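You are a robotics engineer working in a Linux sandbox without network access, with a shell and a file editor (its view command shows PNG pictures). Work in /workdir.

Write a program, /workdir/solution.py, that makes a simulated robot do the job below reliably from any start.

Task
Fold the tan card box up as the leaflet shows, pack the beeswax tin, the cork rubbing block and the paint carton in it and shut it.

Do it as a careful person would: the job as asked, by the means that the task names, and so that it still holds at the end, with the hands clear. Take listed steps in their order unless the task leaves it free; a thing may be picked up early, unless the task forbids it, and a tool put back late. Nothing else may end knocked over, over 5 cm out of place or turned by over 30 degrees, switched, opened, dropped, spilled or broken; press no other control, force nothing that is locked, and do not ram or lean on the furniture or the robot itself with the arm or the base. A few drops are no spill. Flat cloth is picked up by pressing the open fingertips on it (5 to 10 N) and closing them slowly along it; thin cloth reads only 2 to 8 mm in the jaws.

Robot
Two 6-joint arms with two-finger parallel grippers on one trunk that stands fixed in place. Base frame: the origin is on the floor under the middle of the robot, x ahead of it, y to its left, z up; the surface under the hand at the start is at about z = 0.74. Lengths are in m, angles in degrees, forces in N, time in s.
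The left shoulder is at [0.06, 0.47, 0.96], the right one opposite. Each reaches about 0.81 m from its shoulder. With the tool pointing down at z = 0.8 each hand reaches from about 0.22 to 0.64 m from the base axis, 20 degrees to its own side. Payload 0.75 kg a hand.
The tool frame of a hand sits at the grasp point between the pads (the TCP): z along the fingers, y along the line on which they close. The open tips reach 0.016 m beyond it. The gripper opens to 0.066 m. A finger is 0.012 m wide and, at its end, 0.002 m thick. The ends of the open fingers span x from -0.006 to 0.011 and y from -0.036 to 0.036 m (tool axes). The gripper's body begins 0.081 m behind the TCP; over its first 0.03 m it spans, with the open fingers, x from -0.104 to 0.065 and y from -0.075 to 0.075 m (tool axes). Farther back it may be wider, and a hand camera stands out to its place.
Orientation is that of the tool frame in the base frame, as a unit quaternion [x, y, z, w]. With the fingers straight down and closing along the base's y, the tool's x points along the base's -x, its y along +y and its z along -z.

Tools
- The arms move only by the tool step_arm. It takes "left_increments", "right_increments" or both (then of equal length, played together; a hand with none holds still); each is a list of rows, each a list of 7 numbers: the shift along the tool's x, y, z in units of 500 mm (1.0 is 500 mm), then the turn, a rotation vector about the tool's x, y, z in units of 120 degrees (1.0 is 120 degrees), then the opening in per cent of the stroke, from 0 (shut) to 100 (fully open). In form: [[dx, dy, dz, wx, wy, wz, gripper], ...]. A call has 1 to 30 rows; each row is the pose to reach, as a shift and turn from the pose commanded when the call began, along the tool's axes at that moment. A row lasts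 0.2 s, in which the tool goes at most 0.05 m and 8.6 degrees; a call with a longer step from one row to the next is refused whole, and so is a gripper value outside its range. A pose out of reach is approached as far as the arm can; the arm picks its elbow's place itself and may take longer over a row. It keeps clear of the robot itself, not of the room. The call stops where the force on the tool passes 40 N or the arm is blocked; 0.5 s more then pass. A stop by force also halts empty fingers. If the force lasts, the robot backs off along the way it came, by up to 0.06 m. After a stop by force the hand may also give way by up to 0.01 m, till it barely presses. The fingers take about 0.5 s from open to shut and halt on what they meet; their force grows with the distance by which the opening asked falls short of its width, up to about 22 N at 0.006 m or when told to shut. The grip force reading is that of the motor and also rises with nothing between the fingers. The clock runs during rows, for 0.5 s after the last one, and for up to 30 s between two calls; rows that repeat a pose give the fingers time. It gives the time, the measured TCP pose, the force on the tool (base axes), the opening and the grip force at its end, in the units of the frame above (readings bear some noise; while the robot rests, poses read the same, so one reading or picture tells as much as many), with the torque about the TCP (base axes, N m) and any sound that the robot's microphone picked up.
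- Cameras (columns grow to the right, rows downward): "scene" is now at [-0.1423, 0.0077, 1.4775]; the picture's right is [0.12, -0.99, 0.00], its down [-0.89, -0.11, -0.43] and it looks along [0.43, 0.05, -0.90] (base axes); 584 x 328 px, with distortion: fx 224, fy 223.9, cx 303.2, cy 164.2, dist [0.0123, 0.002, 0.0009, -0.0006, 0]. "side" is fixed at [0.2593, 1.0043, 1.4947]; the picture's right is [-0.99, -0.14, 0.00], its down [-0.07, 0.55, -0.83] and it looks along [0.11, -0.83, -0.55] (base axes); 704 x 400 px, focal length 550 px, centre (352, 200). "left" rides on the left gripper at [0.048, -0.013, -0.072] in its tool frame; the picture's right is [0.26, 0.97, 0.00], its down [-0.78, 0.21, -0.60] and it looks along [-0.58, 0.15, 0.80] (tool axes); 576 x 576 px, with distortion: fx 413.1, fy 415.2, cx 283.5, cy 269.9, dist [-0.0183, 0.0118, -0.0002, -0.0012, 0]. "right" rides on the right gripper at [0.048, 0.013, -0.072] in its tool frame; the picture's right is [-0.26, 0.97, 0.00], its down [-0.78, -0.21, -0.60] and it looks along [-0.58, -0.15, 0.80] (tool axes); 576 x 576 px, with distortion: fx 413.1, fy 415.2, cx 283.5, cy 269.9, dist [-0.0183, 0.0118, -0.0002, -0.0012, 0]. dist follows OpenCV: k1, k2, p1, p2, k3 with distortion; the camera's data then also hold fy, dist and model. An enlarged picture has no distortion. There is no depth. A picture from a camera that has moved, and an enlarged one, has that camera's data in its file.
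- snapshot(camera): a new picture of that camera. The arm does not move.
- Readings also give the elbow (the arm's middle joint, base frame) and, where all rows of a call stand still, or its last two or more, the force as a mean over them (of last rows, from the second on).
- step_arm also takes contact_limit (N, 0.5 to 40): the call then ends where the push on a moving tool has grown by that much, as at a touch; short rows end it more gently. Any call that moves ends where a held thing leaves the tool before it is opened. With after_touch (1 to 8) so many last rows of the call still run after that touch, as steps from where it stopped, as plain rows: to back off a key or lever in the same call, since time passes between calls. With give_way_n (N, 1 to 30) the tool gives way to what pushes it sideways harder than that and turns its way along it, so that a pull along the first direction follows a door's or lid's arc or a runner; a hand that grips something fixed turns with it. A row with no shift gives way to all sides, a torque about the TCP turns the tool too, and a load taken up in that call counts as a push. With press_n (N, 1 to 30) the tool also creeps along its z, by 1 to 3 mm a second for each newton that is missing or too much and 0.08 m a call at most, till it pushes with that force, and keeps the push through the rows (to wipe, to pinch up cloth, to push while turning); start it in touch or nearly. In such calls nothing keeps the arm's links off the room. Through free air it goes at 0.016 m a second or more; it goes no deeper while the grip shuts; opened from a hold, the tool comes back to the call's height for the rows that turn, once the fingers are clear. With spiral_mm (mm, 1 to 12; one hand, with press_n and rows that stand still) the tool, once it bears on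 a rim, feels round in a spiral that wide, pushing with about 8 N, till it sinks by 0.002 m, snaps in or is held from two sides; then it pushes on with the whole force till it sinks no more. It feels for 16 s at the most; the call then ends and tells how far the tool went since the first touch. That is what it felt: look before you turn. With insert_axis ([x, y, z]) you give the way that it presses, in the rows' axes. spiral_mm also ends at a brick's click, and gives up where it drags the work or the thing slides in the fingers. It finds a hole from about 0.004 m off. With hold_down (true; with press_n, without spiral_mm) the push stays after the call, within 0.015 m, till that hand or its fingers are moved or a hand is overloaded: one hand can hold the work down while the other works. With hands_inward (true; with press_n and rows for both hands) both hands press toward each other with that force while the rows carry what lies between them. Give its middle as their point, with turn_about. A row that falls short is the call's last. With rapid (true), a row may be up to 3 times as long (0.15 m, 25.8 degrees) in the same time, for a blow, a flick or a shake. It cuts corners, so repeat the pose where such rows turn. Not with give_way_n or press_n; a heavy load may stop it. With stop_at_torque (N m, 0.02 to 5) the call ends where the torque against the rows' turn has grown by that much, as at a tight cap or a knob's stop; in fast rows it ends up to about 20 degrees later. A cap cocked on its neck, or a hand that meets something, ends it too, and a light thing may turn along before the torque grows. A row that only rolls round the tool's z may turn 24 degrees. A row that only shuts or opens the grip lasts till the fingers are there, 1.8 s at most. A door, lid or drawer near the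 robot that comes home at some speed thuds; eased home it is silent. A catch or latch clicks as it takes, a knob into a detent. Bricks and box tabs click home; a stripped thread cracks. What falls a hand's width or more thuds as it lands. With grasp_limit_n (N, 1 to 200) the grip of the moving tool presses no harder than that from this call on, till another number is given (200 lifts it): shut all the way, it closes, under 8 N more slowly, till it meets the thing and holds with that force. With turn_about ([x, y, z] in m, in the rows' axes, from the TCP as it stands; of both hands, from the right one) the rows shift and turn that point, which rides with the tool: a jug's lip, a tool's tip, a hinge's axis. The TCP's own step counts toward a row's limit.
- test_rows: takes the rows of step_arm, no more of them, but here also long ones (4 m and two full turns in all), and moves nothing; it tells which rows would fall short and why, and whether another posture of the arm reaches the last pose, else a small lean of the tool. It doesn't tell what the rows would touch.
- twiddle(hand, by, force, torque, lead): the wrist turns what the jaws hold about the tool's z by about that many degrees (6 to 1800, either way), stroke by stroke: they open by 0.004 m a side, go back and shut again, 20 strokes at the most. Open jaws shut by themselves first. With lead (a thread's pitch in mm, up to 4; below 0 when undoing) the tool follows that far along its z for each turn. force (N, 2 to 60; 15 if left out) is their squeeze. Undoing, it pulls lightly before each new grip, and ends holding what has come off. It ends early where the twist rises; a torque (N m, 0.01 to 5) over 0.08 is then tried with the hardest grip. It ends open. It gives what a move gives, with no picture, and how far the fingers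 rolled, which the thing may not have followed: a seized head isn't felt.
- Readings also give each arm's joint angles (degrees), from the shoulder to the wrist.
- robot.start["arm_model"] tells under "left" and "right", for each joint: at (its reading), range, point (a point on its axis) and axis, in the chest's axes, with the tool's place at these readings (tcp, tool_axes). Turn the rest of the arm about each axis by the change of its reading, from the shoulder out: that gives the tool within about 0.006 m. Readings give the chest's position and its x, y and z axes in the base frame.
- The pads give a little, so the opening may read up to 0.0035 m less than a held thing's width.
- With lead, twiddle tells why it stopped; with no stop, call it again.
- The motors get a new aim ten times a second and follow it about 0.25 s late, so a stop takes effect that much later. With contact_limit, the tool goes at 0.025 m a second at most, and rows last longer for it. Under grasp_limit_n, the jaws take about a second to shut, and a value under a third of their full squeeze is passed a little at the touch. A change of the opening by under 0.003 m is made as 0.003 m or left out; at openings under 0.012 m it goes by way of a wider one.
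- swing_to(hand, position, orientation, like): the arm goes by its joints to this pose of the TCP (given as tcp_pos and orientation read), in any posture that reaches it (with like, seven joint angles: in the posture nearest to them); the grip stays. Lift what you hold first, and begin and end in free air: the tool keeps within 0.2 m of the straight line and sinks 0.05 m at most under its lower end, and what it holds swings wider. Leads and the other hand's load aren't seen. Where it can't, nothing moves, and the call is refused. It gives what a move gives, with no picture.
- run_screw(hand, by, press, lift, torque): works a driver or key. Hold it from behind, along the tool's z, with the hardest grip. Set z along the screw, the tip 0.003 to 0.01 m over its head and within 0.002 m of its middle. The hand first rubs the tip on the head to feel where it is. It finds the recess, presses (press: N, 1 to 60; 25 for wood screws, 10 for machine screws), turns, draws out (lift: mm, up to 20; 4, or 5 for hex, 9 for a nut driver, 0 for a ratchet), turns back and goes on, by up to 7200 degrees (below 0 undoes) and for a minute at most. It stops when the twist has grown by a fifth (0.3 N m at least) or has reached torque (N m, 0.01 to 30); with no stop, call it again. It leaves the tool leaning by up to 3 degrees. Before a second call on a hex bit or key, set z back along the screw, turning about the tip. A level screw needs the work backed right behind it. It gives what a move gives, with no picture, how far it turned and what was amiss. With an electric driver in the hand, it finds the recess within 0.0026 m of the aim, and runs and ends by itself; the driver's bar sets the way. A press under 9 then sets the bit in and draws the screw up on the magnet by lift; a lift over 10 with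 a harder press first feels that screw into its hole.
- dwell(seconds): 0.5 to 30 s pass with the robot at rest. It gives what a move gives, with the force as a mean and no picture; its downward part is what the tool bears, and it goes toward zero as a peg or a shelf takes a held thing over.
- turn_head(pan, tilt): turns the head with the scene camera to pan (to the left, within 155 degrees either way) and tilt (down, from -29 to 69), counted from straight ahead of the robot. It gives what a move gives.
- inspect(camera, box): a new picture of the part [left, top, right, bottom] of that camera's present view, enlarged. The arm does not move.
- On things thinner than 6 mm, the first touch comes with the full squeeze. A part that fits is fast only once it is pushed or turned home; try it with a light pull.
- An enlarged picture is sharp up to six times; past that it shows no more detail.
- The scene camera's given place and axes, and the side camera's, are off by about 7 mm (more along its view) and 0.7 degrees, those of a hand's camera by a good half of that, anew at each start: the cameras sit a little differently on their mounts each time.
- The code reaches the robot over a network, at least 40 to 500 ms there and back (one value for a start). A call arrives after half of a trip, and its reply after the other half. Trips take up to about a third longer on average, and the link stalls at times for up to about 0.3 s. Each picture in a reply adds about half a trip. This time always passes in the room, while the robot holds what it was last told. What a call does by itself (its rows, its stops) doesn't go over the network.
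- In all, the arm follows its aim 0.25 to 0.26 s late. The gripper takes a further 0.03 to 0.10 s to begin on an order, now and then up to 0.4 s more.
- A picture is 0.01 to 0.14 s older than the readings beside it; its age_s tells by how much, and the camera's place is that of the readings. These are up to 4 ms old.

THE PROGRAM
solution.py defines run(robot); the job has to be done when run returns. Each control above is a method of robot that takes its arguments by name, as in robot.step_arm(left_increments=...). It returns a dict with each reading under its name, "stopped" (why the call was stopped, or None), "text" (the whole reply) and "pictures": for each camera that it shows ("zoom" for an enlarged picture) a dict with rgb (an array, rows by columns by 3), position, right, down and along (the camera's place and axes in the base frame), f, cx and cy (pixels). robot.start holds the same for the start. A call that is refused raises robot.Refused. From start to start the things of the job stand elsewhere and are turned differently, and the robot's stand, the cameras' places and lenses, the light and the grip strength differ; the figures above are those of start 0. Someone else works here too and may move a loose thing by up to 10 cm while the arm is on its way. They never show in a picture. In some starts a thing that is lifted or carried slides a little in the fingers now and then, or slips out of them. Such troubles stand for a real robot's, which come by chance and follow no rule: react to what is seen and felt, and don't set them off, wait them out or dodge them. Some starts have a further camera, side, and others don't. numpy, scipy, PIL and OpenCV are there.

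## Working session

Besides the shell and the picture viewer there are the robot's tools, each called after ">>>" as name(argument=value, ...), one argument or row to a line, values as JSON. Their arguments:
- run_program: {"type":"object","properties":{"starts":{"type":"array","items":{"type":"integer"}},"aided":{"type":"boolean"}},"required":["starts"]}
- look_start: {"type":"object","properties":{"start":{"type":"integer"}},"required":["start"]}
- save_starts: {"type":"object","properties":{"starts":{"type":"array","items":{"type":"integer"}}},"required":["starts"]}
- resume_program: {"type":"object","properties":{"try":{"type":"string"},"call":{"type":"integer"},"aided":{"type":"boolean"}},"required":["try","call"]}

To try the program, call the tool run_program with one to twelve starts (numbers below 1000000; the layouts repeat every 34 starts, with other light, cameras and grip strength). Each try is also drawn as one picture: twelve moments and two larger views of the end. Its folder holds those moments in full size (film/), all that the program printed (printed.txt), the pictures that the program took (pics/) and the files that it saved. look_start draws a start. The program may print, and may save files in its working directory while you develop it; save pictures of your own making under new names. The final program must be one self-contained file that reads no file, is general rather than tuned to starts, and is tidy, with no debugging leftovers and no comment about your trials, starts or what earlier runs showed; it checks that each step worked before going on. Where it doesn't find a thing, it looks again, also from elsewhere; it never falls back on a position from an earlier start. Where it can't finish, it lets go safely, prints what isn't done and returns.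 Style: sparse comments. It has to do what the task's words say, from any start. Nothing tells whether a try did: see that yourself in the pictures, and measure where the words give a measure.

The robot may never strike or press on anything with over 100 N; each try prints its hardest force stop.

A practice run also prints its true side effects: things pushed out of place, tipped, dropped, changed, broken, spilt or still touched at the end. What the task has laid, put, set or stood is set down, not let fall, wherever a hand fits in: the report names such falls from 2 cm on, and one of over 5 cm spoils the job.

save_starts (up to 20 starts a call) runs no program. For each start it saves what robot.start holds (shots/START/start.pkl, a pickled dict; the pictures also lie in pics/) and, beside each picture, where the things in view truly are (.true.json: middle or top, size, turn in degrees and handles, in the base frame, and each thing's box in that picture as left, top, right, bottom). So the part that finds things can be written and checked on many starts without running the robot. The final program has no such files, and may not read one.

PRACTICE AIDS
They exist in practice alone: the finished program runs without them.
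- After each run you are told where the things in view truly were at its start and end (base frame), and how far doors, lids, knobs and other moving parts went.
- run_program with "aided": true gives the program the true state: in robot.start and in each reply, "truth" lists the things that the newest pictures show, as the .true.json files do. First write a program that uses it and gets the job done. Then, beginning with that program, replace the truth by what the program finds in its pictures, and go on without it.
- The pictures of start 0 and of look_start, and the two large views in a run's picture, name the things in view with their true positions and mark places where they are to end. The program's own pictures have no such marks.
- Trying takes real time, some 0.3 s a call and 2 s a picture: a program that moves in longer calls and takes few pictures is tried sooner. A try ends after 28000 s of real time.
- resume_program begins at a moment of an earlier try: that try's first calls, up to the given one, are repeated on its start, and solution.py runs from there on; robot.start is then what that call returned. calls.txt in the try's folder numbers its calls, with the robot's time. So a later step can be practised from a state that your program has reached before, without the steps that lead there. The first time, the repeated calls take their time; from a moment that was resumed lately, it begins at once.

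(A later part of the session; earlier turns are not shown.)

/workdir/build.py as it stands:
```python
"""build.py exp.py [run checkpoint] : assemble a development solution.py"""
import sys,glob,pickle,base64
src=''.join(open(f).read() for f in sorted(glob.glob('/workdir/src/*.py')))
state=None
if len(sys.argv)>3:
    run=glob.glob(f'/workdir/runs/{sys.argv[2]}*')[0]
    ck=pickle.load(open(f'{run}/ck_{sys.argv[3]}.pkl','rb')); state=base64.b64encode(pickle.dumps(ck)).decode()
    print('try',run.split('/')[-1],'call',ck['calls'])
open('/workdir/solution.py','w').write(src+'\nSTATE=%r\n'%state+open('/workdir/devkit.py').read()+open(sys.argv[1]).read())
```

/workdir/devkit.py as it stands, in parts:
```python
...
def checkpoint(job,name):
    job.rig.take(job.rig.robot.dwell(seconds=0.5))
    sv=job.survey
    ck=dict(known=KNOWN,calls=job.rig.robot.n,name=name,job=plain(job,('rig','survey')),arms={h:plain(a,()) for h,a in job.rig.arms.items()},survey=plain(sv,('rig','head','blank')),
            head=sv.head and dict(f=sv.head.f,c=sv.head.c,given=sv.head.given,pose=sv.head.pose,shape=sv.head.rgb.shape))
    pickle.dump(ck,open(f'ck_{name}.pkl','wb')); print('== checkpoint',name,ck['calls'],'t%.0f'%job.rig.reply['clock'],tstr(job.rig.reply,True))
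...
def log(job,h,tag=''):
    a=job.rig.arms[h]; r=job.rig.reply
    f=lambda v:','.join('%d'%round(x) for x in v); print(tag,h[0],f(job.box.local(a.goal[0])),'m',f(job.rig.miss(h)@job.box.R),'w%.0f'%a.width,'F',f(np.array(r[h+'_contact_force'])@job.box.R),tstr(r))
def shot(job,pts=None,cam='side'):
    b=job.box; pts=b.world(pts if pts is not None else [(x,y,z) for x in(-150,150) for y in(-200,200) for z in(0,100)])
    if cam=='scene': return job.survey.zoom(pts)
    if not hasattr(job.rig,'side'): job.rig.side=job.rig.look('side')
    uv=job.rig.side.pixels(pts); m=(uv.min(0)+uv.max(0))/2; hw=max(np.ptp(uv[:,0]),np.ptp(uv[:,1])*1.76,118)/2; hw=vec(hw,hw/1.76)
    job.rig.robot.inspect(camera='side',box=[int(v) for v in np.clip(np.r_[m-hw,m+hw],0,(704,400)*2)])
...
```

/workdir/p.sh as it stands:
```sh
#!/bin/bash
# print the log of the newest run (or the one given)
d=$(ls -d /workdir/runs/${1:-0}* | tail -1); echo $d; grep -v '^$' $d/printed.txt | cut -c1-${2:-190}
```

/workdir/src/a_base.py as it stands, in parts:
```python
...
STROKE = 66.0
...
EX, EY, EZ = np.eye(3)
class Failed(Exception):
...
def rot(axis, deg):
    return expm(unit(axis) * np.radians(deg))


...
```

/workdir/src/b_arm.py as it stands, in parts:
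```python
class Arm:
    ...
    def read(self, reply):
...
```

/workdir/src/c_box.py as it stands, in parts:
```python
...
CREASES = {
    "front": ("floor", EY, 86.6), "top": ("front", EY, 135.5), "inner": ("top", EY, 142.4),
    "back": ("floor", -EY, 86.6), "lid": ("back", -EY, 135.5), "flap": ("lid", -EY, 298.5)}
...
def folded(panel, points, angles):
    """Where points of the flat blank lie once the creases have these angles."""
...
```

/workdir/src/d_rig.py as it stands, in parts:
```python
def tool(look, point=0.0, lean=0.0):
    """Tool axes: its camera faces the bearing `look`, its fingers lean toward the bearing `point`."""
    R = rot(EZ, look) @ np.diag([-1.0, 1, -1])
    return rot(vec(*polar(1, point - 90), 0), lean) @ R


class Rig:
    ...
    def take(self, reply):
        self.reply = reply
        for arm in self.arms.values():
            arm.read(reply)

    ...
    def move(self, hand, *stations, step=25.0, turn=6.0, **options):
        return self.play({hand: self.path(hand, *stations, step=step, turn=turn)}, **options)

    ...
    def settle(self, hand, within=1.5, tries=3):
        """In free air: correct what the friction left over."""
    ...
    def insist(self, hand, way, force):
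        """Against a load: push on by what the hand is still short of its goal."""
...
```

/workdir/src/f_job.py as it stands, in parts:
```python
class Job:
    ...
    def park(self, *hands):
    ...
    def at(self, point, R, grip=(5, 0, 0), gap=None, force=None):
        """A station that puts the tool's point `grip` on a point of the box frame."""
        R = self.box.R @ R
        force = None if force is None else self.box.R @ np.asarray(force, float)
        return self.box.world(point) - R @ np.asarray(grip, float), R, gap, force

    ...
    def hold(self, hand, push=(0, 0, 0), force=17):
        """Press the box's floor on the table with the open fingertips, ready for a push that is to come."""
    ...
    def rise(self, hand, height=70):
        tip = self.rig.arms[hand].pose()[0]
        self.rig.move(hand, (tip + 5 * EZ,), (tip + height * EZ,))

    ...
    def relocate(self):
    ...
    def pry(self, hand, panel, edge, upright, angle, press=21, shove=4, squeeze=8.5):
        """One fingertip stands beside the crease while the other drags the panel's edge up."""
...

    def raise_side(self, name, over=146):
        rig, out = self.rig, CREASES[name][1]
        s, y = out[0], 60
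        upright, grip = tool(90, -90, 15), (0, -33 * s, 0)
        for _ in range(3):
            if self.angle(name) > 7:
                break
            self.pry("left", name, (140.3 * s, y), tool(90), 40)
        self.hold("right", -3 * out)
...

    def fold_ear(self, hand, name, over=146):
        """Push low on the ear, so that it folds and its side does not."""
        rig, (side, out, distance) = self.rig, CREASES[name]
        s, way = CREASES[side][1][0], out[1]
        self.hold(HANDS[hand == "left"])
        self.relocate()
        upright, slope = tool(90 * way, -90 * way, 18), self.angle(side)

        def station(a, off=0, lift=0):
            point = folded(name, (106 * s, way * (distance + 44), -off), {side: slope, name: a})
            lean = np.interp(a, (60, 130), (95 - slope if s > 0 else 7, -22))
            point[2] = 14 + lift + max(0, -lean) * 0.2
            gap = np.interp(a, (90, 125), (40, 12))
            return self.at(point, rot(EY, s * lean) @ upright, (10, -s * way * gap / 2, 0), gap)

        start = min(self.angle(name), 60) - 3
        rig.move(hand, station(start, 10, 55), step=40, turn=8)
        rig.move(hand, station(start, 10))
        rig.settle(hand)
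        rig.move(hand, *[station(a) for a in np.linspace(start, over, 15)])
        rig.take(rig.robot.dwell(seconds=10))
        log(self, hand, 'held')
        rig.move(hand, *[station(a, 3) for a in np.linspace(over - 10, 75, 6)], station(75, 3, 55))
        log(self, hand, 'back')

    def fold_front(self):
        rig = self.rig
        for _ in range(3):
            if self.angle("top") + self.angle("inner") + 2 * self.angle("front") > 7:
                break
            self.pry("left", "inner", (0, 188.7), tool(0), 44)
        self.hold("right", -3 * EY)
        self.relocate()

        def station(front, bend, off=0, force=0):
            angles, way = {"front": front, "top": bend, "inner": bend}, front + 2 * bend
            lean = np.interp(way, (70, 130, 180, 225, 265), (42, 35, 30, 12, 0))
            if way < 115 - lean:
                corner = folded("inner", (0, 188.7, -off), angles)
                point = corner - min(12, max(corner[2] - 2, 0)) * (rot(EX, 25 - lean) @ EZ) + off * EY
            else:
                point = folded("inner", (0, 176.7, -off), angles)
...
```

View /workdir/start0/pics/000_side.png

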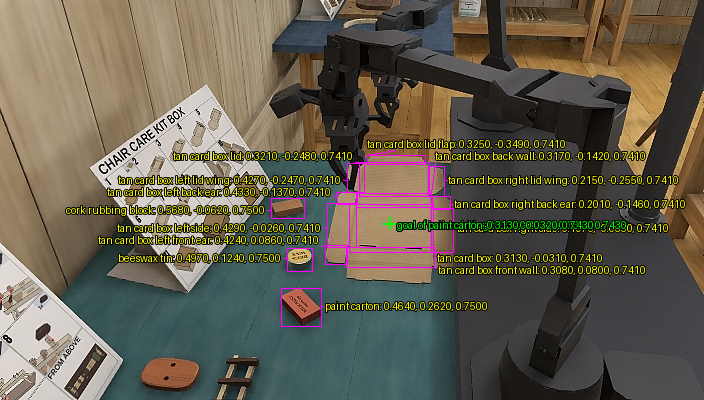

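```bash
cd /workdir && ls runs | tail -12 && ./p.sh 034 && ./p.sh 038 && ./p.sh 039 && cat shots/7/pics/000_scene.true.json | head -c 3500
```

```text
030_start7
031_start7
032_start7
033_start7
034_start7
035_start7
036_start7
037_start7
038_start7
039_start7
040_start7
041_start7
/workdir/runs/034_start7
relocate (380.8, 40.0, 1.8 deg) (381.0, 39.9, 1.9 deg) 254 box=379,47,741,2 RFE=84
outer [ -1.  192.4   0.6] l goal [  5.  158.3   0.6] miss [-1.   1.2  2.5] w65.9 F [-9. 10. 16.] LS=72 RS=75 LFE=86
shut ff6 l goal [  5.  158.2   1.1] miss [-0.8  2.   0.8] w59.4 F [-7.  8. 21.] box=379,49,741,2
shut ff12 l goal [  5.  158.2   1.1] miss [-0.8  2.1  0.7] w58.9 F [-6.  7. 22.] 
up ff12 l goal [  4.3 148.1  22.5] miss [ 1.5  0.6 -0.3] w47.8 F [-10.  19.  25.] box=379,43,742,2 WT=8 IW=48
off l goal [  4.3 177.6  75.7] miss [ 1.1  1.9 -2.1] w63.8 F [ 8. -8. -4.] box=379,39,742,2 WT=1 IW=24
relocate (381.0, 39.9, 1.9 deg) (386.6, 32.1, 0.6 deg) 239 
relocate (386.6, 32.1, 0.6 deg) (386.5, 32.1, 0.6 deg) 211 box=379,39,741,2
under l goal [  5.  189.5   4.4] miss [-0.9 -1.1 -0.3] w0.0 F [-8.  2.  4.] 
front [23.3 17.3] l goal [  5.  160.3  51.2] miss [-1.1 -0.9 -0.9] w0.0 F [-2.  2. -8.] FW=16 WT=9 IW=37
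front [54.1 23.7] l goal [  5.  132.1  65.4] miss [ 0.6  0.7 -1.1] w49.3 F [-4.  5. -3.] FW=50 WT=11 IW=44
front [85. 30.] l goal [ 5. 87. 60.] miss [ 1.4 -0.4  0.9] w60.6 F [-6.  6.  6.] LFE=88 RFE=88 FW=84 WT=13 IW=50
bend 42.0 l goal [ 5.  73.2 51.7] miss [ 1.8 -2.9  3.7] w45.4 F [-6.  5. 11.] LS=74 RS=76 LFE=102 RFE=97 FW=92 WT=14 IW=60
bend 54.0 l goal [ 5.  70.2 38.2] miss [ 3.5 -2.2 15.5] w44.3 F [-19.  19.  23.] box=380,39,741,2 LS=75 RS=77 LFE=106 RFE=100 FW=93 WT=16 IW=62
FAILED stopped in row 3 (left hand): the force on the tool passed its limit at 40 N (the readings ['experiment:864', 'fold_front:770', 'move:360'] box=380,38,741,2 LS=77 LFE=105 RFE=106 FW=9
/workdir/runs/038_start7
    box=376,47,741,0 RS=87 RFE=-12 RBE=-12
== checkpoint B 105 t187 box=376,47,741,0 RS=87 RFE=-12 RBE=-12
land w65.4 g0 in -62.8,4.7 out 2.4,-0.2 F-4,10 box0 a-0.1
press w65.3 g0 in -62.7,3.3 out 2.5,0.0 F7,17 box0 a-0.1
shut w60.3 g10 in -59.8,3.0 out 0.4,0.2 F7,18 box0 a0.0
shove w60.3 g10 in -60.0,3.1 out 0.2,0.4 F16,17 box0 a0.1
a1 w53.1 g1 in -56.5,3.2 out -3.5,0.9 F5,21 box-4 a1.2
a3 w53.1 g1 in -56.7,3.2 out -3.6,2.2 F14,19 box-4 a1.9
a5 w53.1 g1 in -56.7,3.1 out -3.6,3.5 F14,18 box-4 a2.5
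a8 w52.5 g0 in -56.9,2.9 out -4.5,5.4 F14,18 box-4 a1.3
a12 w52.2 g0 in -56.8,3.0 out -4.9,8.5 F14,18 box-4 a1.3
    box=368,45,742,1 LS=1 LFE=1
land w65.4 g0 in -61.8,4.8 out 3.5,-0.1 F-4,10 box0 a1.3
press w65.1 g0 in -61.7,3.0 out 3.4,0.0 F8,18 box0 a1.3
shut w59.7 g9 in -59.2,2.9 out 0.5,0.4 F9,20 box0 a1.5
shove w59.5 g9 in -59.2,3.1 out 0.3,0.5 F-3,17 box0 a1.3
a1 w56.8 g13 in -57.7,3.1 out -1.0,0.5 F6,22 box-2 a1.2
a3 w56.8 g13 in -57.8,2.9 out -1.0,2.0 F12,20 box-2 a3.1
a5 w56.6 g13 in -57.8,3.0 out -1.2,3.6 F12,18 box-2 a5.0
a8 w56.6 g12 in -57.9,2.9 out -1.3,5.9 F13,17 box-2 a7.8
a12 w56.3 g12 in -57.8,3.2 out -1.9,9.4 F13,18 box-2 a11.7
    box=363,44,742,1 LS=0 RS=86
land w65.1 g0 in -63.0,5.1 out 1.9,0.0 F-19,12 box0 a0.0
press w65.1 g0 in -62.8,3.1 out 2.2,-0.0 F6,18 box0 a0.0
shut w60.3 g10 in -60.1,3.0 out 0.1,0.4 F3,18 box0 a-0.0
shove w60.3 g10 in -60.3,3.2 out -0.0,0.5 F-3,16 box0 a-0.0
a1 w54.1 g3 in -58.8,3.0 out -4.7,0.8 F11,21 box-5 a1.1
a3 w53.9 g2 in -58.8,2.9 out -4.9,1.8 F14,16 box-5 a2.3
a5 w53.9 g2 in -58.8,2.9 out -4.9,3.4 F12,18 box-5 a3.8
a8 w53.8 g1 in -58.8,2.9 out -5.0,5.7 F12,18 box-5 a5.2
a12 w52.6 g0 in -58.8,3.0 out -6.5,8.6 F10,18 box-5 a0.7
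/workdir/runs/039_start7
11
    box=376,47,741,0 RS=87 RFE=-12 RBE=-12
shut w62.9 g10 in -61.7,2.8 out 1.2,-0.1 F7,19 box0 a0.0
a2 w61.4 g10 in -60.4,3.1 out 0.9,1.4 F15,18 box0 a1.3
a6 w61.3 g9 in -60.6,3.0 out 0.7,4.2 F16,17 box0 a4.9
a12 w61.0 g10 in -60.6,3.1 out -0.0,9.8 F18,16 box0 a11.2
9
    box=372,47,741,0
shut w63.0 g7 in -61.6,3.1 out 1.4,0.4 F6,17 box1 a0.1
a2 w63.0 g6 in -61.8,3.1 out 1.2,1.0 F14,18 box1 a0.8
a6 w62.7 g6 in -61.6,3.1 out 1.1,4.6 F14,16 box1 a5.1
a12 w62.4 g9 in -61.8,3.0 out 0.2,9.7 F15,17 box1 a11.3
13
    box=371,47,741,0
shut w62.1 g12 in -61.5,2.9 out 0.5,0.2 F8,17 box0 a0.3
a2 w61.9 g12 in -61.7,2.9 out 0.1,0.7 F15,15 box0 a0.8
a6 w61.8 g11 in -61.7,3.0 out 0.1,4.4 F14,16 box0 a5.1
a12 w61.4 g12 in -61.8,2.9 out -0.8,9.6 F14,15 box0 a11.4
7
    box=369,47,742,1
shut w61.6 g6 in -60.0,2.8 out 1.5,-0.0 F8,16 box1 a0.1
a2 w61.4 g6 in -60.1,2.9 out 1.3,0.8 F15,17 box1 a0.9
a6 w61.4 g6 in -60.3,3.0 out 1.1,4.6 F14,16 box1 a5.2
a12 w61.1 g5 in -60.2,3.0 out 0.6,9.4 F15,16 box1 a10.9
11
    box=368,47,742,1
shut w61.8 g9 in -60.8,3.0 out 0.9,0.2 F-0,15 box0 a0.0
a2 w61.6 g9 in -60.9,2.9 out 0.7,1.1 F14,18 box0 a1.3
a6 w61.4 g10 in -61.2,3.0 out 0.2,4.5 F14,17 box0 a5.1
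a12 w61.1 g9 in -61.1,3.2 out -0.3,9.6 F14,15 box0 a11.0
{"time_s": 0.0, "things": [{"name": "tan card box", "centre": [0.382, -0.002, 0.741], "size": [0.183, 0.173, 0.003], "yaw": -179.0, "tilt": 0, "foot_top_z": [0.74, 0.743], "box": [316, 186, 369, 238]}, {"name": "beeswax tin", "centre": [0.594, -0.267, 0.75], "size": [0.053, 0.053, 0.02], "yaw": 9.0, "tilt": 0, "foot_top_z": [0.74, 0.76], "box": [409, 173, 424, 186]}, {"name": "tan card box inside", "top": [0.382, -0.004, 0.743], "size": [0.156, 0.136], "yaw": -179.0}, {"name": "cork rubbing block", "centre": [0.614, -0.112, 0.75], "size": [0.07, 0.04, 0.02], "yaw": 108.0, "tilt": 0, "foot_top_z": [0.74, 0.76], "box": [368, 164, 388, 174]}, {"name": "paint carton", "centre": [0.589, 0.057, 0.75], "size": [0.075, 0.042, 0.02], "yaw": -151.0, "tilt": 0, "foot_top_z": [0.74, 0.76], "box": [329, 158, 341, 175]}, {"name": "tan card box front wall", "centre": [0.38, 0.109, 0.741], "moves": "turns", "axis": [1.0, 0.02, 0.0], "pivot": [0.381, 0.084, 0.741], "now": -0.0, "shut_open": [90.0, 0.0], "box": [302, 184, 325, 227]}, {"name": "tan card box wall top", "centre": [0.38, 0.137, 0.741], "moves": "turns", "axis": [1.0, 0.02, 0.0], "pivot": [0.38, 0.133, 0.741], "now": -0.0, "shut_open": [90.0, 0.0], "box": [301, 184, 312, 223]}, {"name": "tan card box right front ear", "centre": [0.264, 0.108, 0.741], "handles": [[0.268, 0.13, 0.741]], "moves": "turns", "axis": [1.0, 0.02, 0.0], "pivot": [0.264, 0.078, 0.741], "now": -0.0, "shut_open": [90.0, 0.0], "box": [297, 224, 317, 240]}, {"name": "tan card box right side", "centre": [0.266, -0.005, 0.741], "moves": "turns", "axis": [-0.02, 1.0, 0.0], "pivot": [0.291, -0.004, 0.741], "now": 0.0, "shut_open": [90.0, 0.0], "box": [314, 227, 366, 251]}, {"name": "tan card box inner wall",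 "centre": [0.379, 0.164, 0.741], "handles": [[0.379, 0.18, 0.741]], "moves": "turns", "axis": [1.0, 0.02, 0.0], "pivot": [0.379, 0.14, 0.741], "now": -0.0, "shut_open": [90.0, 0.0], "box": [288, 183, 311, 223]}, {"name": "tan card box left front ear", "centre": [0.496, 0.112, 0.741], "handles": [[0.486, 0.135, 0.741]], "moves": "turns", "axis": [1.0, 0.02, 0.0], "pivot": [0.497, 0.083, 0.741], "now": -0.0, "shut_open": [90.0, 0.0], "box": [311, 176, 328, 186]}, {"name": "tan card box left side", "centre": [0.499, 0.0, 0.741], "moves": "turns", "axis": [0.02, -1.0, 0.0], "pivot": [0.474, -0.001, 0.741], "now": 0.0, "shut_open": [90.0, 0.0], "box": [326, 177, 369, 194]}, {"name": "tan card box back wall", "centre": [0.385, -0.114, 0.741], "moves": "turns", "axis": [-1.0, -0.02, 0.0], "pivot": [0.384, -0.089, 0.741], "now": -0.0, "shut_open": [90.0, 0.0], "box": [367, 195, 382, 242]}, {"name": "tan card box right lid wing", "centre": [0.281, -0.225, 0.741], "handles": [[0.267, -0.237, 0.741]], "moves": "turns", "axis": [-0.02, 1.0, 0.0], "pivot": [0.3, -0.221, 0.741], "now": 0.0, "shut_open": [90.0, 0.0], "box": [383, 240, 431, 262]}, {"name": "tan card box right back ear", "centre": [0.269, -0.115, 0.741], "handles": [[0.273, -0.136, 0.741]], "moves": "turns", "axis": [-1.0, -0.02, 0.0], "pivot": [0.267, -0.088, 0.741], "now": 0.0, "shut_open": [90.0, 0.0], "box": [365, 238, 383, 254]}, {"name": "tan card box lid", "centre": [0.387, -0.22, 0.741], "moves": "turns", "axis": [-1.0, -0.02, 0.0], "pivot": [0.385, -0.138, 0.741], "now": 0.0, "shut_open": [90.0, 0.0], "box": [381, 198, 434, 252]}]}
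```

```bash
cd /workdir && ./p.sh 032 && ./p.sh 033 && ./p.sh 030 && ./p.sh 036 && ./p.sh 037 | head -20
```

```text
/workdir/runs/032_start7
outer [ -0.1 191.9   0.6] l goal [  5.  158.3   0.6] miss [-0.1  0.7  2.6] w65.9 F [-4.  4. 17.] box=378,47,741,2 LS=72 RS=75 LFE=86 RFE=84
shut ff4 [ -0.1 130.4   3.3] [ -0.1 188.1   0.6] l goal [  5.  158.2   1.1] miss [-0.1  1.1  0.8] w57.8 F [-1.  9. 23.] 
up g58.3 ff10 l goal [  5.  152.7  18.4] miss [ 0.3  2.  -0.4] w53.0 F [-11.  23.  26.] WT=14 IW=26
off l goal [  5.5 179.4  73.1] miss [ 1.4  1.4 -2.7] w65.9 F [ 8. -8. -3.] box=379,46,741,2 WT=0 IW=13
under l goal [  5.  193.8   1.2] miss [-1.6 -2.   0.7] w0.0 F [-13.   4.  14.] box=379,47,741,2
front [24.5  8.8] l goal [  5.  169.8  43.1] miss [ 0.4  0.5 -5. ] w0.0 F [-3.  4. -6.] FW=12 WT=9 IW=25
front [57.3 11.9] l goal [  5.  133.   73.5] miss [ 1.4 -0.1  0.2] w25.3 F [-5.  5. -3.] box=380,47,741,2 FW=50 WT=11 IW=26
front [90. 15.] l goal [ 5.  94.4 68.9] miss [ 3.8  2.4 -1.3] w60.2 F [-8.  7.  4.] LFE=93 RFE=92 FW=91 WT=6 IW=20
bend 30.0 l goal [ 5.  72.6 62.9] miss [ 4.4  2.4 -2.6] w41.0 F [-9. 11.  6.] LS=71 RS=74 LFE=126 RFE=137 FW=99 WT=14 IW=29
bend 45.0 l goal [ 5.  68.5 44.6] miss [ 4.1 -1.1  4. ] w46.7 F [-9.  9. 10.] LS=70 RS=73 LFE=134 RFE=144 FW=102 WT=34 IW=32
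Traceback (most recent call last):
  File "solution.py", line 824, in run
    try: experiment(job,at)
         ~~~~~~~~~~^^^^^^^^
  File "solution.py", line 853, in experiment
    job.fold_front(); job.park('left'); job.relocate(); checkpoint(job,'front')
    ~~~~~~~~~~~~~~^^
  File "solution.py", line 760, in fold_front
    rig.move("left", *[station(90, b, force=4 * (b < 45)) for b in part])
    ~~~~~~~~^^^^^^^^^^^^^^^^^^^^^^^^^^^^^^^^^^^^^^^^^^^^^^^^^^^^^^^^^^^^^
  File "solution.py", line 359, in move
    return self.play({hand: self.path(hand, *stations, step=step, turn=turn)}, **options)
           ~~~~~~~~~^^^^^^^^^^^^^^^^^^^^^^^^^^^^^^^^^^^^^^^^^^^^^^^^^^^^^^^^^^^^^^^^^^^^^
  File "solution.py", line 356, in play
    return self.send(aims, **options)
           ~~~~~~~~~^^^^^^^^^^^^^^^^^
  File "solution.py", line 836, in send
    q0={h:self.arms[h].q.copy() for h in aims}; ok=_send(self,aims,**o)
                                                   ~~~~~^^^^^^^^^^^^^^^
  File "solution.py", line 349, in send
    raise Stopped(self.reply["stopped"][:90])
<run_path>.Stopped: stopped in row 3 (left hand): the force on the tool passed its limit at 40 N (the readings
/workdir/runs/033_start7
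outer [ -0.1 192.6   0.6] l goal [  5.  158.3   0.6] miss [-0.1  1.4  2.5] w65.9 F [-7.  7. 15.] box=378,45,741,2 LS=72 RS=75 LFE=86 RFE=84
shut ff3 [ -0.3 131.6   3.3] [ -0.2 188.9   0.7] l goal [  5.  158.2   1.1] miss [-0.2  2.1  0.9] w57.3 F [-4. 11. 20.] box=378,48,741,2
up ff0 l goal [  5.  145.8  22.5] miss [ 1.  -3.3 -3.1] w42.2 F [-8. 18. 21.] box=379,40,742,2 WT=1 IW=-1
off l goal [  5.  175.2  75.7] miss [ 1.3 -0.2 -1.5] w64.5 F [ 8. -7. -4.] box=380,36,742,2 FW=-1 IW=0
outer [ -1.  191.5   0.6] l goal [  5.  158.3   0.6] miss [-1.   0.3  2.5] w65.0 F [-8.  7. 18.] 
shut ff1 [ -1.2 130.8   3.4] [ -1.2 187.3   0.8] l goal [  5.  158.2   1.1] miss [-1.2  0.9  1. ] w56.6 F [-4. 13. 19.] box=380,38,742,2 FW=0 WT=0
up ff0 l goal [  5.  145.8  22.5] miss [ 0.  -3.6 -2.4] w44.3 F [-10.  18.  23.] box=381,35,742,2
off l goal [  5.  175.2  75.7] miss [ 0.4 -0.3 -1.2] w64.3 F [ 7. -7. -3.] box=382,31,742,2 IW=1
outer [ -0.8 193.2   0.5] l goal [  5.  158.3   0.6] miss [-0.7  2.   2.4] w65.0 F [-10.  10.  17.] 
shut ff0 [ -0.8 130.9   3.3] [ -0.9 186.7   0.7] l goal [  5.  158.2   1. ] miss [-0.8  0.7  1. ] w55.8 F [-5. 12. 20.] box=382,33,742,2 IW=0
up ff0 l goal [  5.  145.8  22.4] miss [ 0.2 -3.1 -1.6] w45.0 F [-8. 18. 22.] box=382,32,742,2 IW=1
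off l goal [  5.  175.2  75.6] miss [ 0.7 -0.  -1.3] w64.6 F [ 7. -8. -3.] box=385,30,741,3 WT=-1
relocate (380.8, 40.0, 1.8 deg) (387.6, 23.0, 2.6 deg) 205 
FAILED stopped in row 11 (left hand): the force on the tool passed its limit at 40 N (the reading ['experiment:855', 'fold_front:754', 'move:359'] box=386,30,741,3
/workdir/runs/030_start7
a39 l goal [-46.5 127.7  14.4] miss [-1.   2.2 -1.3] w39.7 F [-8.  7.  3.] box 379,47,741,2 LS=79 RS=83 RFE=34
a92 l goal [-29.6  92.2  12.1] miss [ 0.   1.9 -1.4] w39.7 F [-7.  7.  3.] box 379,47,741,2 LS=79 RS=83 RFE=87
a146 l goal [-48.5  57.2  14.5] miss [ 2.   2.4 -0.6] w39.5 F [-7.  9.  2.] box 379,47,741,2 LS=78 RS=75 RFE=141
held l goal [-48.5  57.2  14.5] miss [ 2.1  0.3 -0.3] w39.5 F [-3.  4.  1.] box 379,47,741,2 LS=78 RS=75 RFE=142
back l goal [-32.1 108.5  68.1] miss [-1.1  1.  -2.4] w39.5 F [-1.  1. -6.] box 379,47,741,2 LS=78 RS=75 RFE=84
a39 l goal [ 48.  127.7  17.7] miss [ 1.4  1.8 -0.7] w39.7 F [12. -4. -4.] box 379,47,741,2 LS=79 RS=75 LFE=34 RFE=84
a92 l goal [31.1 92.2 13.3] miss [1.6 1.1 0.5] w39.7 F [ 9. -6. -7.] box 379,47,741,2 LS=79 RS=75 LFE=88 RFE=84
a146 l goal [49.9 57.2 14.5] miss [-0.2  2.2 -0.6] w39.5 F [-8.  9.  4.] box 379,47,741,2 LS=73 RS=75 LFE=143 RFE=84
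held l goal [49.9 57.2 14.5] miss [ 1.2  0.6 -0.1] w39.5 F [-3.  4.  2.] box 379,47,741,2 LS=72 RS=75 LFE=146 RFE=84
back l goal [ 33.7 108.5  70.7] miss [ 1.   1.5 -1.1] w39.5 F [-2.  1. -6.] box 379,47,741,2 LS=72 RS=75 LFE=86 RFE=84
relocate (381.6, 40.2, 1.7 deg) (380.8, 40.0, 1.8 deg) 215 box 379,47,741,2 LS=72 RS=75 LFE=86 RFE=84
== checkpoint ears 124 t256 box 379,47,741,2 LS=72 RS=75 LFE=86 RFE=84
squeeze l goal [  5.  155.2   8.8] miss [0.2 0.8 0. ] w65.9 F [-14.  25.  11.] box 379,47,741,2 LS=72 RS=75 LFE=86 RFE=84
lifted l goal [  5.  136.8  68.3] miss [-2.1 -8.  -1.9] w65.4 F [-2.  2. -6.] box 379,47,741,2 LS=72 RS=75 LFE=86 RFE=84
off l goal [  2.5 162.1  99.1] miss [ 2.1 -1.2 -0.2] w65.4 F [ 3. -1. -5.] box 379,47,741,2 LS=72 RS=75 LFE=86 RFE=84
squeeze l goal [  5.  155.2   9.1] miss [ 0.5  0.5 -0.1] w65.9 F [-14.  19.   8.] box 379,47,741,2 LS=72 RS=75 LFE=86 RFE=84
lifted l goal [  5.  136.8  68.5] miss [-2.6 -8.1 -0.8] w65.4 F [-1.  2. -6.] box 379,47,741,2 LS=72 RS=75 LFE=86 RFE=84
off l goal [  3.7 161.9 100.3] miss [0.  0.7 0.3] w65.4 F [ 2. -2. -5.] box 379,47,741,2 LS=72 RS=75 LFE=86 RFE=84
squeeze l goal [  5.  155.2   8.9] miss [ 0.4  0.2 -0.1] w65.9 F [-13.  22.  11.] box 379,47,741,2 LS=72 RS=75 LFE=86 RFE=84
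lifted l goal [  5.  136.8  68.4] miss [-3.6 -7.9 -0.8] w65.4 F [-2.  2. -6.] box 379,47,741,2 LS=72 RS=75 LFE=86 RFE=84
off l goal [  3.4 162.7 100.4] miss [ 0.5  1.8 -0.2] w65.4 F [-1.  0. -7.] box 379,47,741,2 LS=72 RS=75 LFE=86 RFE=84
under l goal [  5.  195.1  -3.6] miss [-0.4 -3.1  5.4] w0.0 F [-15.  13.  26.] box 379,47,741,2 LS=72 RS=75 LFE=86 RFE=84
front [24.5  3.7] l goal [  5.  174.8  35.9] miss [ 0.1 -4.9 -1.5] w0.0 F [-3.  1. -6.] box 379,47,741,2 LS=72 RS=75 LFE=86 RFE=84 WT=2
front [57.3  6.9] l goal [  5.  135.1  75.2] miss [ 2.8 -3.5  0.6] w12.8 F [-2.  2. -6.] box 379,47,741,2 LS=72 RS=75 LFE=86 RFE=84 WT=2
front [90. 10.] l goal [  5.  100.1  70.8] miss [ 0.9 -2.3 -1.5] w60.2 F [-7.  5.  2.] box 379,47,741,2 LS=72 RS=75 LFE=86 RFE=84 WT=2
bend 25.0 l goal [ 5.  84.5 62.2] miss [ 0.1 -1.8 -2.8] w60.2 F [-8.  6.  2.] box 379,47,741,2 LS=72 RS=75 LFE=86 RFE=84 WT=2
bend 40.0 l goal [ 5.  69.3 50.7] miss [ 1.5  0.7 -6.4] w46.2 F [-7.  6.  3.] box 379,47,741,2 LS=72 RS=75 LFE=86 RFE=84 WT=2
bend 55.0 l goal [ 5.  68.4 35.9] miss [ 2.  -1.3 -2. ] w43.2 F [-8.  7.  2.] box 379,47,741,2 LS=72 RS=75 LFE=86 RFE=84 WT=2
bend 70.0 l goal [ 5.  72.7 24.5] miss [ 1.9 -2.3 -2.5] w32.3 F [-8.  8.  2.] box 379,47,741,2 LS=72 RS=75 LFE=86 RFE=84 WT=2
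bend 80.0 l goal [ 5.  77.6 19. ] miss [ 1.4 -2.8 -2.8] w21.6 F [-7. 10.  2.] box 379,47,741,2 LS=72 RS=75 LFE=86 RFE=84 WT=2
bend 90.0 l goal [ 5.  83.4 16.1] miss [ 1.7 -2.  -2.3] w9.8 F [-7. 10.  2.] box 379,47,741,2 LS=72 RS=75 LFE=86 RFE=84 WT=2
pinched l goal [ 5.  83.4 16.1] miss [ 1.9 -2.2 -1.6] w0.0 F [ 1. -0. -5.] box 379,47,741,2 LS=72 RS=75 LFE=86 RFE=84 WT=2
open l goal [ 5.  83.4 16.1] miss [ 1.8 -1.6 -0.7] w30.1 F [ 6. -6. -5.] box 379,47,741,2 LS=72 RS=75 LFE=86 RFE=84 WT=2
relocate (381.0, 40.0, 1.7 deg) (381.6, 40.0, 1.2 deg) 219 box 379,47,741,2 LS=72 RS=75 LFE=86 RFE=84 WT=2
== checkpoint front 177 t332 box 379,47,741,2 LS=72 RS=75 LFE=86 RFE=84 WT=2
/workdir/runs/036_start7
clock: 144.4
left_tcp_pos: [0.498, 0.1186, 0.7616]
left_orientation: [-0.654, 0.755, 0.037, 0.012]
left_contact_force: [-15.2, 12.5, 2.3]
left_torque: [-0.06, -0.21, 0.0]
left_gripper_width: 0.0538
left_finger_force: 0.1
left_joint angles: [39.4, 60.6, 0.0, 47.8, -2.0, 75.6, 121.7]
left_elbow: [0.284, 0.2849, 1.0549]
right_tcp_pos: [0.3886, -0.0043, 0.7635]
right_orientation: [0.68, 0.668, 0.219, -0.207]
right_contact_force: [-3.3, -3.6, 2.3]
right_torque: [0.06, -0.05, -0.05]
right_gripper_width: 0.045
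right_finger_force: 0.2
right_joint angles: [47.3, 45.4, 0.0, 86.8, 50.1, 29.1, 97.6]
right_elbow: [0.2331, -0.2822, 1.1279]
left joints allow a turn about the tool's z of: [290.0, -50.0]
chest position: [-0.0001, -0.0, 0.9601]
chest axes: [[1.0, 0.0, 0.0001], [0.0, 1.0, 0.0], [-0.0001, 0.0, 1.0]]
head pan, tilt: [0.1, 51.9]
stops so far: 1, the hardest at 40 N
stopped in row 2 (right hand): the force on the tool passed its limit at 40 N (the readings are from after the stop); the commanded pose is now the measured one
right_tcp_pos [0.3886, -0.0043, 0.7635]
right_contact_force [-3.3, -3.6, 2.3]
right_torque [0.06, -0.05, -0.05]
left_contact_force [-15.2, 12.5, 2.3]
stopped stopped in row 2 (right hand): the force on the tool passed its limit at 40 N (the readings are from after the stop); the commanded pose is now the measured one
/workdir/runs/037_start7
reloc (383.4, 37.9, 0.3 deg) err [ 3.4 -7.1 -0.7] 0.94 box=380,45,741,1
outer [-143.    61.3    0.3] l -110,65,1 m 0,1,2 w66 F -3,6,15 
shut ff13 l -110,65,1 m -1,2,1 w61 F -3,3,23 box=379,46,741,1
up ff0 l -106,67,17 m 0,0,0 w52 F -14,9,21 box=382,45,741,1
off l -130,67,71 m 1,-1,-1 w66 F 6,-10,-3 box=386,43,741,0
outer [-142.4   60.4    0.5] l -110,65,1 m 0,0,3 w66 F 0,4,16 
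shut ff14 l -110,65,1 m 0,0,1 w61 F -7,8,21 box=386,43,741,1
up ff0 l -105,65,17 m 1,0,-1 w51 F -14,9,21 box=389,42,741,0 RS=1
off l -129,65,71 m 3,-1,-1 w66 F 6,-10,-2 box=394,40,742,0 RFE=1
outer [-143.2   60.2    0.2] l -110,65,1 m 0,0,2 w66 F -1,1,14 
shut ff10 l -110,65,1 m -1,0,1 w60 F -6,6,18 box=393,41,741,0 RFE=0 FW=1
up ff7 l -106,65,17 m -1,-1,1 w53 F -15,10,22 box=394,40,741,0 RS=38 RFE=1
off l -130,65,71 m 1,-1,-2 w66 F 6,-10,-3 box=399,38,741,0 RS=18 FW=0
    box=399,39,741,0
under l -109,60,3 m 1,-1,0 w66 F 6,-8,-6 
over l -30,60,32 m -3,0,2 w66 F -14,13,14 box=400,38,741,-1 RS=140 RFE=-8 RBE=-8
insisted l -30,60,32 m -1,0,0 w66 F -12,9,12 RS=144 RFE=-22 RBE=-22
held l -30,60,32 m 0,-1,-1 w66 F -9,6,11 RS=146 RFE=-28 RBE=-28
back l -77,61,83 m -2,1,-2 w66 F 0,2,-7 RS=87 RFE=-12 RBE=-12
```

```bash
cd /workdir && python3 - <<'E'
import re
p='src/f_job.py'; s=open(p).read()
old=s[s.index("    def raise_side("):s.index("    def fold_ear(")]
new='''    def side_station(self, name, angle, force=0, off=0, y=60):
        out = CREASES[name][1]
        s = out[0]
        lean = 16 if s > 0 else np.interp(angle, (25, 60), (4, 16))
        pad = rot(EY, s * (lean + 6)) @ EZ
        if angle < 84 - lean:
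            corner = folded(name, (140.3 * s, y, -off), {name: angle})
            point = corner - min(12, max(corner[2] - 1, 0)) * pad + off * out
        else:
            point = folded(name, (128.3 * s, y, -off), {name: angle})
        push = rot(EY, -s * angle) @ (EZ - out * (angle < 45)) * force
        return self.at(point, rot(EY, s * lean) @ tool(90, -90, 15), (0, -33 * s, 0), STROKE, push)

    def raise_side(self, name, over=146):
        rig, out = self.rig, CREASES[name][1]
        for _ in range(3):
            if self.angle(name) > 7:
                break
            self.pry("left", name, (140.3 * out[0], 60), tool(90), 40)
        else:
            raise Failed("the %s doesn't lift" % name)
        self.hold("right", -3 * out)
        self.relocate()
        start = self.angle(name)
        tip, R, gap, _ = self.side_station(name, start, off=4)
        rig.move("left", (tip + 45 * EZ, R, gap), (tip, R))
        rig.settle("left")
        rig.move("left", *[self.side_station(name, a, 4) for a in np.linspace(start, over, 14)])
        rig.insist("left", self.box.R @ rot(EY, -out[0] * over) @ EZ, 4)
        rig.take(rig.robot.dwell(seconds=12))
        log(self, "left", 'held')
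        rig.move("left", *[self.side_station(name, a, off=3) for a in np.linspace(over - 10, 70, 8)])
        self.rise("left", 40)
        log(self, "left", 'back')

    def square_side(self, name):
        rig, start = self.rig, min(self.angle(name), 80) - 4
        self.hold("right")
        tip, R, gap, _ = self.side_station(name, start, off=4, y=50)
        rig.move("left", (tip + 45 * EZ, R, gap), (tip, R), step=30, turn=8)
        rig.settle("left")
        rig.move("left", *[self.side_station(name, a, 1, y=50) for a in np.linspace(start, 95, 6)])
        log(self, "left", 'pushed')
        rig.move("left", *[self.side_station(name, a, off=3, y=50) for a in (85, 75)])
        self.rise("left", 45)
        log(self, "left", 'back')

'''
s=s.replace(old,new)
s=s.replace('''            self.pry("left", "inner", (0, 188.7), tool(0), 44)
''','''            self.pry("left", "inner", (0, 188.7), tool(0), 44)
        else:
            raise Failed("the inner wall doesn't lift")
''')
open(p,'w').write(s)
E
cat > exp.py <<'E'
def experiment(job,at):
    if at=='B':
        job.raise_side('far side'); checkpoint(job,'sides'); at='sides'
    if at=='sides':
        job.fold_ear('left','near front ear'); job.fold_ear('left','far front ear')
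        job.square_side('far side'); job.square_side('near side'); shot(job); checkpoint(job,'ears'); at='ears'
    if at=='ears':
        job.fold_front(); job.park('left'); job.relocate(); shot(job); checkpoint(job,'front')
E
python3 build.py exp.py 038 B && python3 dry.py 7
```

```text
try 038_start7 call 105
dry ok, 24 lines
```

>>> resume_program(
  try="038_start7",
  call=105,
  aided=true,
)

```text
start 7: the program ran to its end; ended at 375 s after 108 calls; force stops 0; side effects: kit is still touched; kit front is still touched; kit inner is still touched; picture: runs/042_start7/film.png
truly, at the start (base frame, m): tan card box middle [0.382, -0.002, 0.741], turned -179.0 degrees; beeswax tin middle [0.594, -0.267, 0.75], turned 9.0 degrees; tan card box inside top [0.382, -0.004, 0.743], turned -179.0 degrees; cork rubbing block middle [0.614, -0.112, 0.75], turned 108.0 degrees; paint carton middle [0.589, 0.057, 0.75], turned -151.0 degrees; tan card box front wall middle [0.38, 0.109, 0.741], turned to -0.0 degrees (shut 90.0, open 0.0); tan card box wall top middle [0.38, 0.137, 0.741], turned to -0.0 degrees (shut 90.0, open 0.0); tan card box right front ear middle [0.264, 0.108, 0.741], turned to -0.0 degrees (shut 90.0, open 0.0); tan card box right side middle [0.266, -0.005, 0.741], turned to 0.0 degrees (shut 90.0, open 0.0); tan card box inner wall middle [0.379, 0.164, 0.741], turned to -0.0 degrees (shut 90.0, open 0.0); tan card box left front ear middle [0.496, 0.112, 0.741], turned to -0.0 degrees (shut 90.0, open 0.0); tan card box left side middle [0.499, 0.0, 0.741], turned to 0.0 degrees (shut 90.0, open 0.0); tan card box back wall middle [0.385, -0.114, 0.741], turned to -0.0 degrees (shut 90.0, open 0.0); tan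 card box right lid wing middle [0.281, -0.225, 0.741], turned to 0.0 degrees (shut 90.0, open 0.0); tan card box right back ear middle [0.269, -0.115, 0.741], turned to 0.0 degrees (shut 90.0, open 0.0); tan card box lid middle [0.387, -0.22, 0.741], turned to 0.0 degrees (shut 90.0, open 0.0)
truly, at the end (base frame, m): tan card box middle [0.373, 0.045, 0.741], turned -179.0 degrees; beeswax tin middle [0.594, -0.267, 0.75], turned 9.0 degrees; tan card box inside top [0.373, 0.043, 0.743], turned -179.0 degrees; cork rubbing block middle [0.614, -0.112, 0.75], turned 108.0 degrees; paint carton middle [0.589, 0.057, 0.75], turned -151.0 degrees; tan card box wall top middle [0.373, 0.128, 0.79], turned to 98.1 degrees (shut 90.0, open 0.0); tan card box inner wall middle [0.373, 0.112, 0.769], turned to 50.8 degrees (shut 90.0, open 0.0); tan card box front wall middle [0.372, 0.131, 0.766], turned to 90.6 degrees (shut 90.0, open 0.0); tan card box left front ear middle [0.435, 0.128, 0.766], turned to 92.1 degrees (shut 90.0, open 0.0); tan card box back wall middle [0.375, -0.066, 0.742], turned to 0.1 degrees (shut 90.0, open 0.0); tan card box right front ear middle [0.31, 0.127, 0.766], turned to 92.0 degrees (shut 90.0, open 0.0); tan card box right side middle [0.282, 0.044, 0.766], turned to 90.4 degrees (shut 90.0, open 0.0); tan card box left side middle [0.465, 0.046, 0.766], turned to 90.5 degrees (shut 90.0, open 0.0); tan card box left back ear middle [0.47, -0.064, 0.766], turned to -9.7 degrees (shut 90.0, open 0.0); tan card box right back ear middle [0.277, -0.066, 0.766], turned to -12.3 degrees (shut 90.0, open 0.0); tan card box lid middle [0.376, -0.172, 0.742], turned to -0.1 degrees (shut 90.0, open 0.0)
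truly, parts that move: tan card box front wall turns from 90 (shut) to 0 (open) degrees: -0 at the start, -0.2 to 90.6 on the way, 90.6 at the end; tan card box wall top turns from 90 (shut) to 0 (open) degrees: -0 at the start, -0.1 to 98.1 on the way, 98.1 at the end; tan card box right front ear turns from 90 (shut) to 0 (open) degrees: -0 at the start, -12.4 to 147.8 on the way, 92 at the end; tan card box right side turns from 90 (shut) to 0 (open) degrees: 0 at the start, 0 to 91.9 on the way, 90.4 at the end; tan card box inner wall turns from 90 (shut) to 0 (open) degrees: -0 at the start, -0 to 50.8 on the way, 50.8 at the end; tan card box left front ear turns from 90 (shut) to 0 (open) degrees: -0 at the start, -25.7 to 146.3 on the way, 92.1 at the end; tan card box left side turns from 90 (shut) to 0 (open) degrees: 0 at the start, 0 to 145.4 on the way, 90.5 at the end; tan card box back wall turns from 90 (shut) to 0 (open) degrees: -0 at the start, -0 to 0.2 on the way, 0.1 at the end
87
pushed l 58,50,47 m 6,0,11 w66 F 14,-3,7 LS=87 LBE=-10
back l 66,48,84 m -4,-2,-4 w66 F -2,2,-5 
pushed l -58,50,47 m -2,2,-2 w66 F -6,9,2 RS=92
back l -74,50,90 m -1,1,-2 w66 F -1,2,-6 RS=87
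== checkpoint ears 184 t330 box=372,47,741,1 LS=87 RS=87 LFE=87 RFE=88 LBE=-10 RBE=-12
up from 61 ff6 l 5,155,18 m 0,0,1 w58 F -10,18,24 box=372,50,741,1 WT=19 IW=22
    box=373,45,742,1 WT=5 IW=8
    box=373,45,741,1
under l 5,194,1 m -2,-3,1 w0 F -8,0,7 
front [88. 18.] l 5,94,68 m 2,2,0 w60 F -8,7,4 LFE=90 RFE=90 FW=90 WT=14 IW=14
bend 30.0 l 5,74,62 m 2,5,-4 w44 F -8,11,5 LS=86 LFE=91 RFE=91 FW=91 WT=36 IW=22
bend 42.0 l 5,70,47 m 2,3,-1 w50 F -7,10,7 LS=87 LFE=93 RFE=92 WT=61 IW=21
bend 54.0 l 5,69,36 m 4,0,2 w46 F -9,8,6 LS=88 RS=88 LFE=94 RFE=93 WT=78
bend 66.0 l 5,71,27 m 5,-1,5 w36 F -8,8,8 LS=90 RS=90 RFE=92 WT=97 IW=23
FAILED stopped in row 3 (left hand): the held thing left the tool; the commanded pose is now the  ['experiment:958', 'fold_front:851', 'move:427'] LFE=92 WT=98 IW=51
```

```bash
cd /workdir && ./p.sh
```

```text
/workdir/runs/042_start7
    box=376,47,741,0 RS=87 RFE=-12 RBE=-12
up from 61 ff0 l 106,65,16 m -6,1,-2 w45 F 4,-2,20 box=376,48,741,0 LS=1
    box=374,47,741,0
up from 62 ff6 l 106,64,16 m 0,1,1 w58 F 12,-6,18 box=375,47,741,0 LS=40
    box=372,46,741,0 LS=19
held l 30,60,32 m 2,1,-2 w66 F 8,0,10 box=371,47,741,1 LS=145 LFE=-26 LBE=-26
back l 76,59,82 m 1,0,-1 w66 F -2,0,-6 box=372,47,741,1 LS=87 LFE=-11 LBE=-11
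== checkpoint sides 146 t265 box=372,47,741,1 LS=87 RS=87 LFE=-11 RFE=-12 LBE=-11 RBE=-12
held l -62,57,13 m 0,-1,-1 w14 F -2,3,1 RS=79 RFE=148
back l -31,109,66 m -1,0,-3 w40 F -1,1,-6 LS=86 RFE=88
held l 62,57,13 m 1,-1,0 w11 F -2,3,3 LS=82 LFE=146
back l 31,109,67 m 0,1,0 w40 F -2,1,-6 LS=80 LFE=87
pushed l 58,50,47 m 6,0,11 w66 F 14,-3,7 LS=87 LBE=-10
back l 66,48,84 m -4,-2,-4 w66 F -2,2,-5 
pushed l -58,50,47 m -2,2,-2 w66 F -6,9,2 RS=92
back l -74,50,90 m -1,1,-2 w66 F -1,2,-6 RS=87
== checkpoint ears 184 t330 box=372,47,741,1 LS=87 RS=87 LFE=87 RFE=88 LBE=-10 RBE=-12
up from 61 ff6 l 5,155,18 m 0,0,1 w58 F -10,18,24 box=372,50,741,1 WT=19 IW=22
    box=373,45,742,1 WT=5 IW=8
    box=373,45,741,1
under l 5,194,1 m -2,-3,1 w0 F -8,0,7 
front [88. 18.] l 5,94,68 m 2,2,0 w60 F -8,7,4 LFE=90 RFE=90 FW=90 WT=14 IW=14
bend 30.0 l 5,74,62 m 2,5,-4 w44 F -8,11,5 LS=86 LFE=91 RFE=91 FW=91 WT=36 IW=22
bend 42.0 l 5,70,47 m 2,3,-1 w50 F -7,10,7 LS=87 LFE=93 RFE=92 WT=61 IW=21
bend 54.0 l 5,69,36 m 4,0,2 w46 F -9,8,6 LS=88 RS=88 LFE=94 RFE=93 WT=78
bend 66.0 l 5,71,27 m 5,-1,5 w36 F -8,8,8 LS=90 RS=90 RFE=92 WT=97 IW=23
FAILED stopped in row 3 (left hand): the held thing left the tool; the commanded pose is now the  ['experiment:958', 'fold_front:851', 'move:427'] LFE=92 WT=98 IW=51
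```

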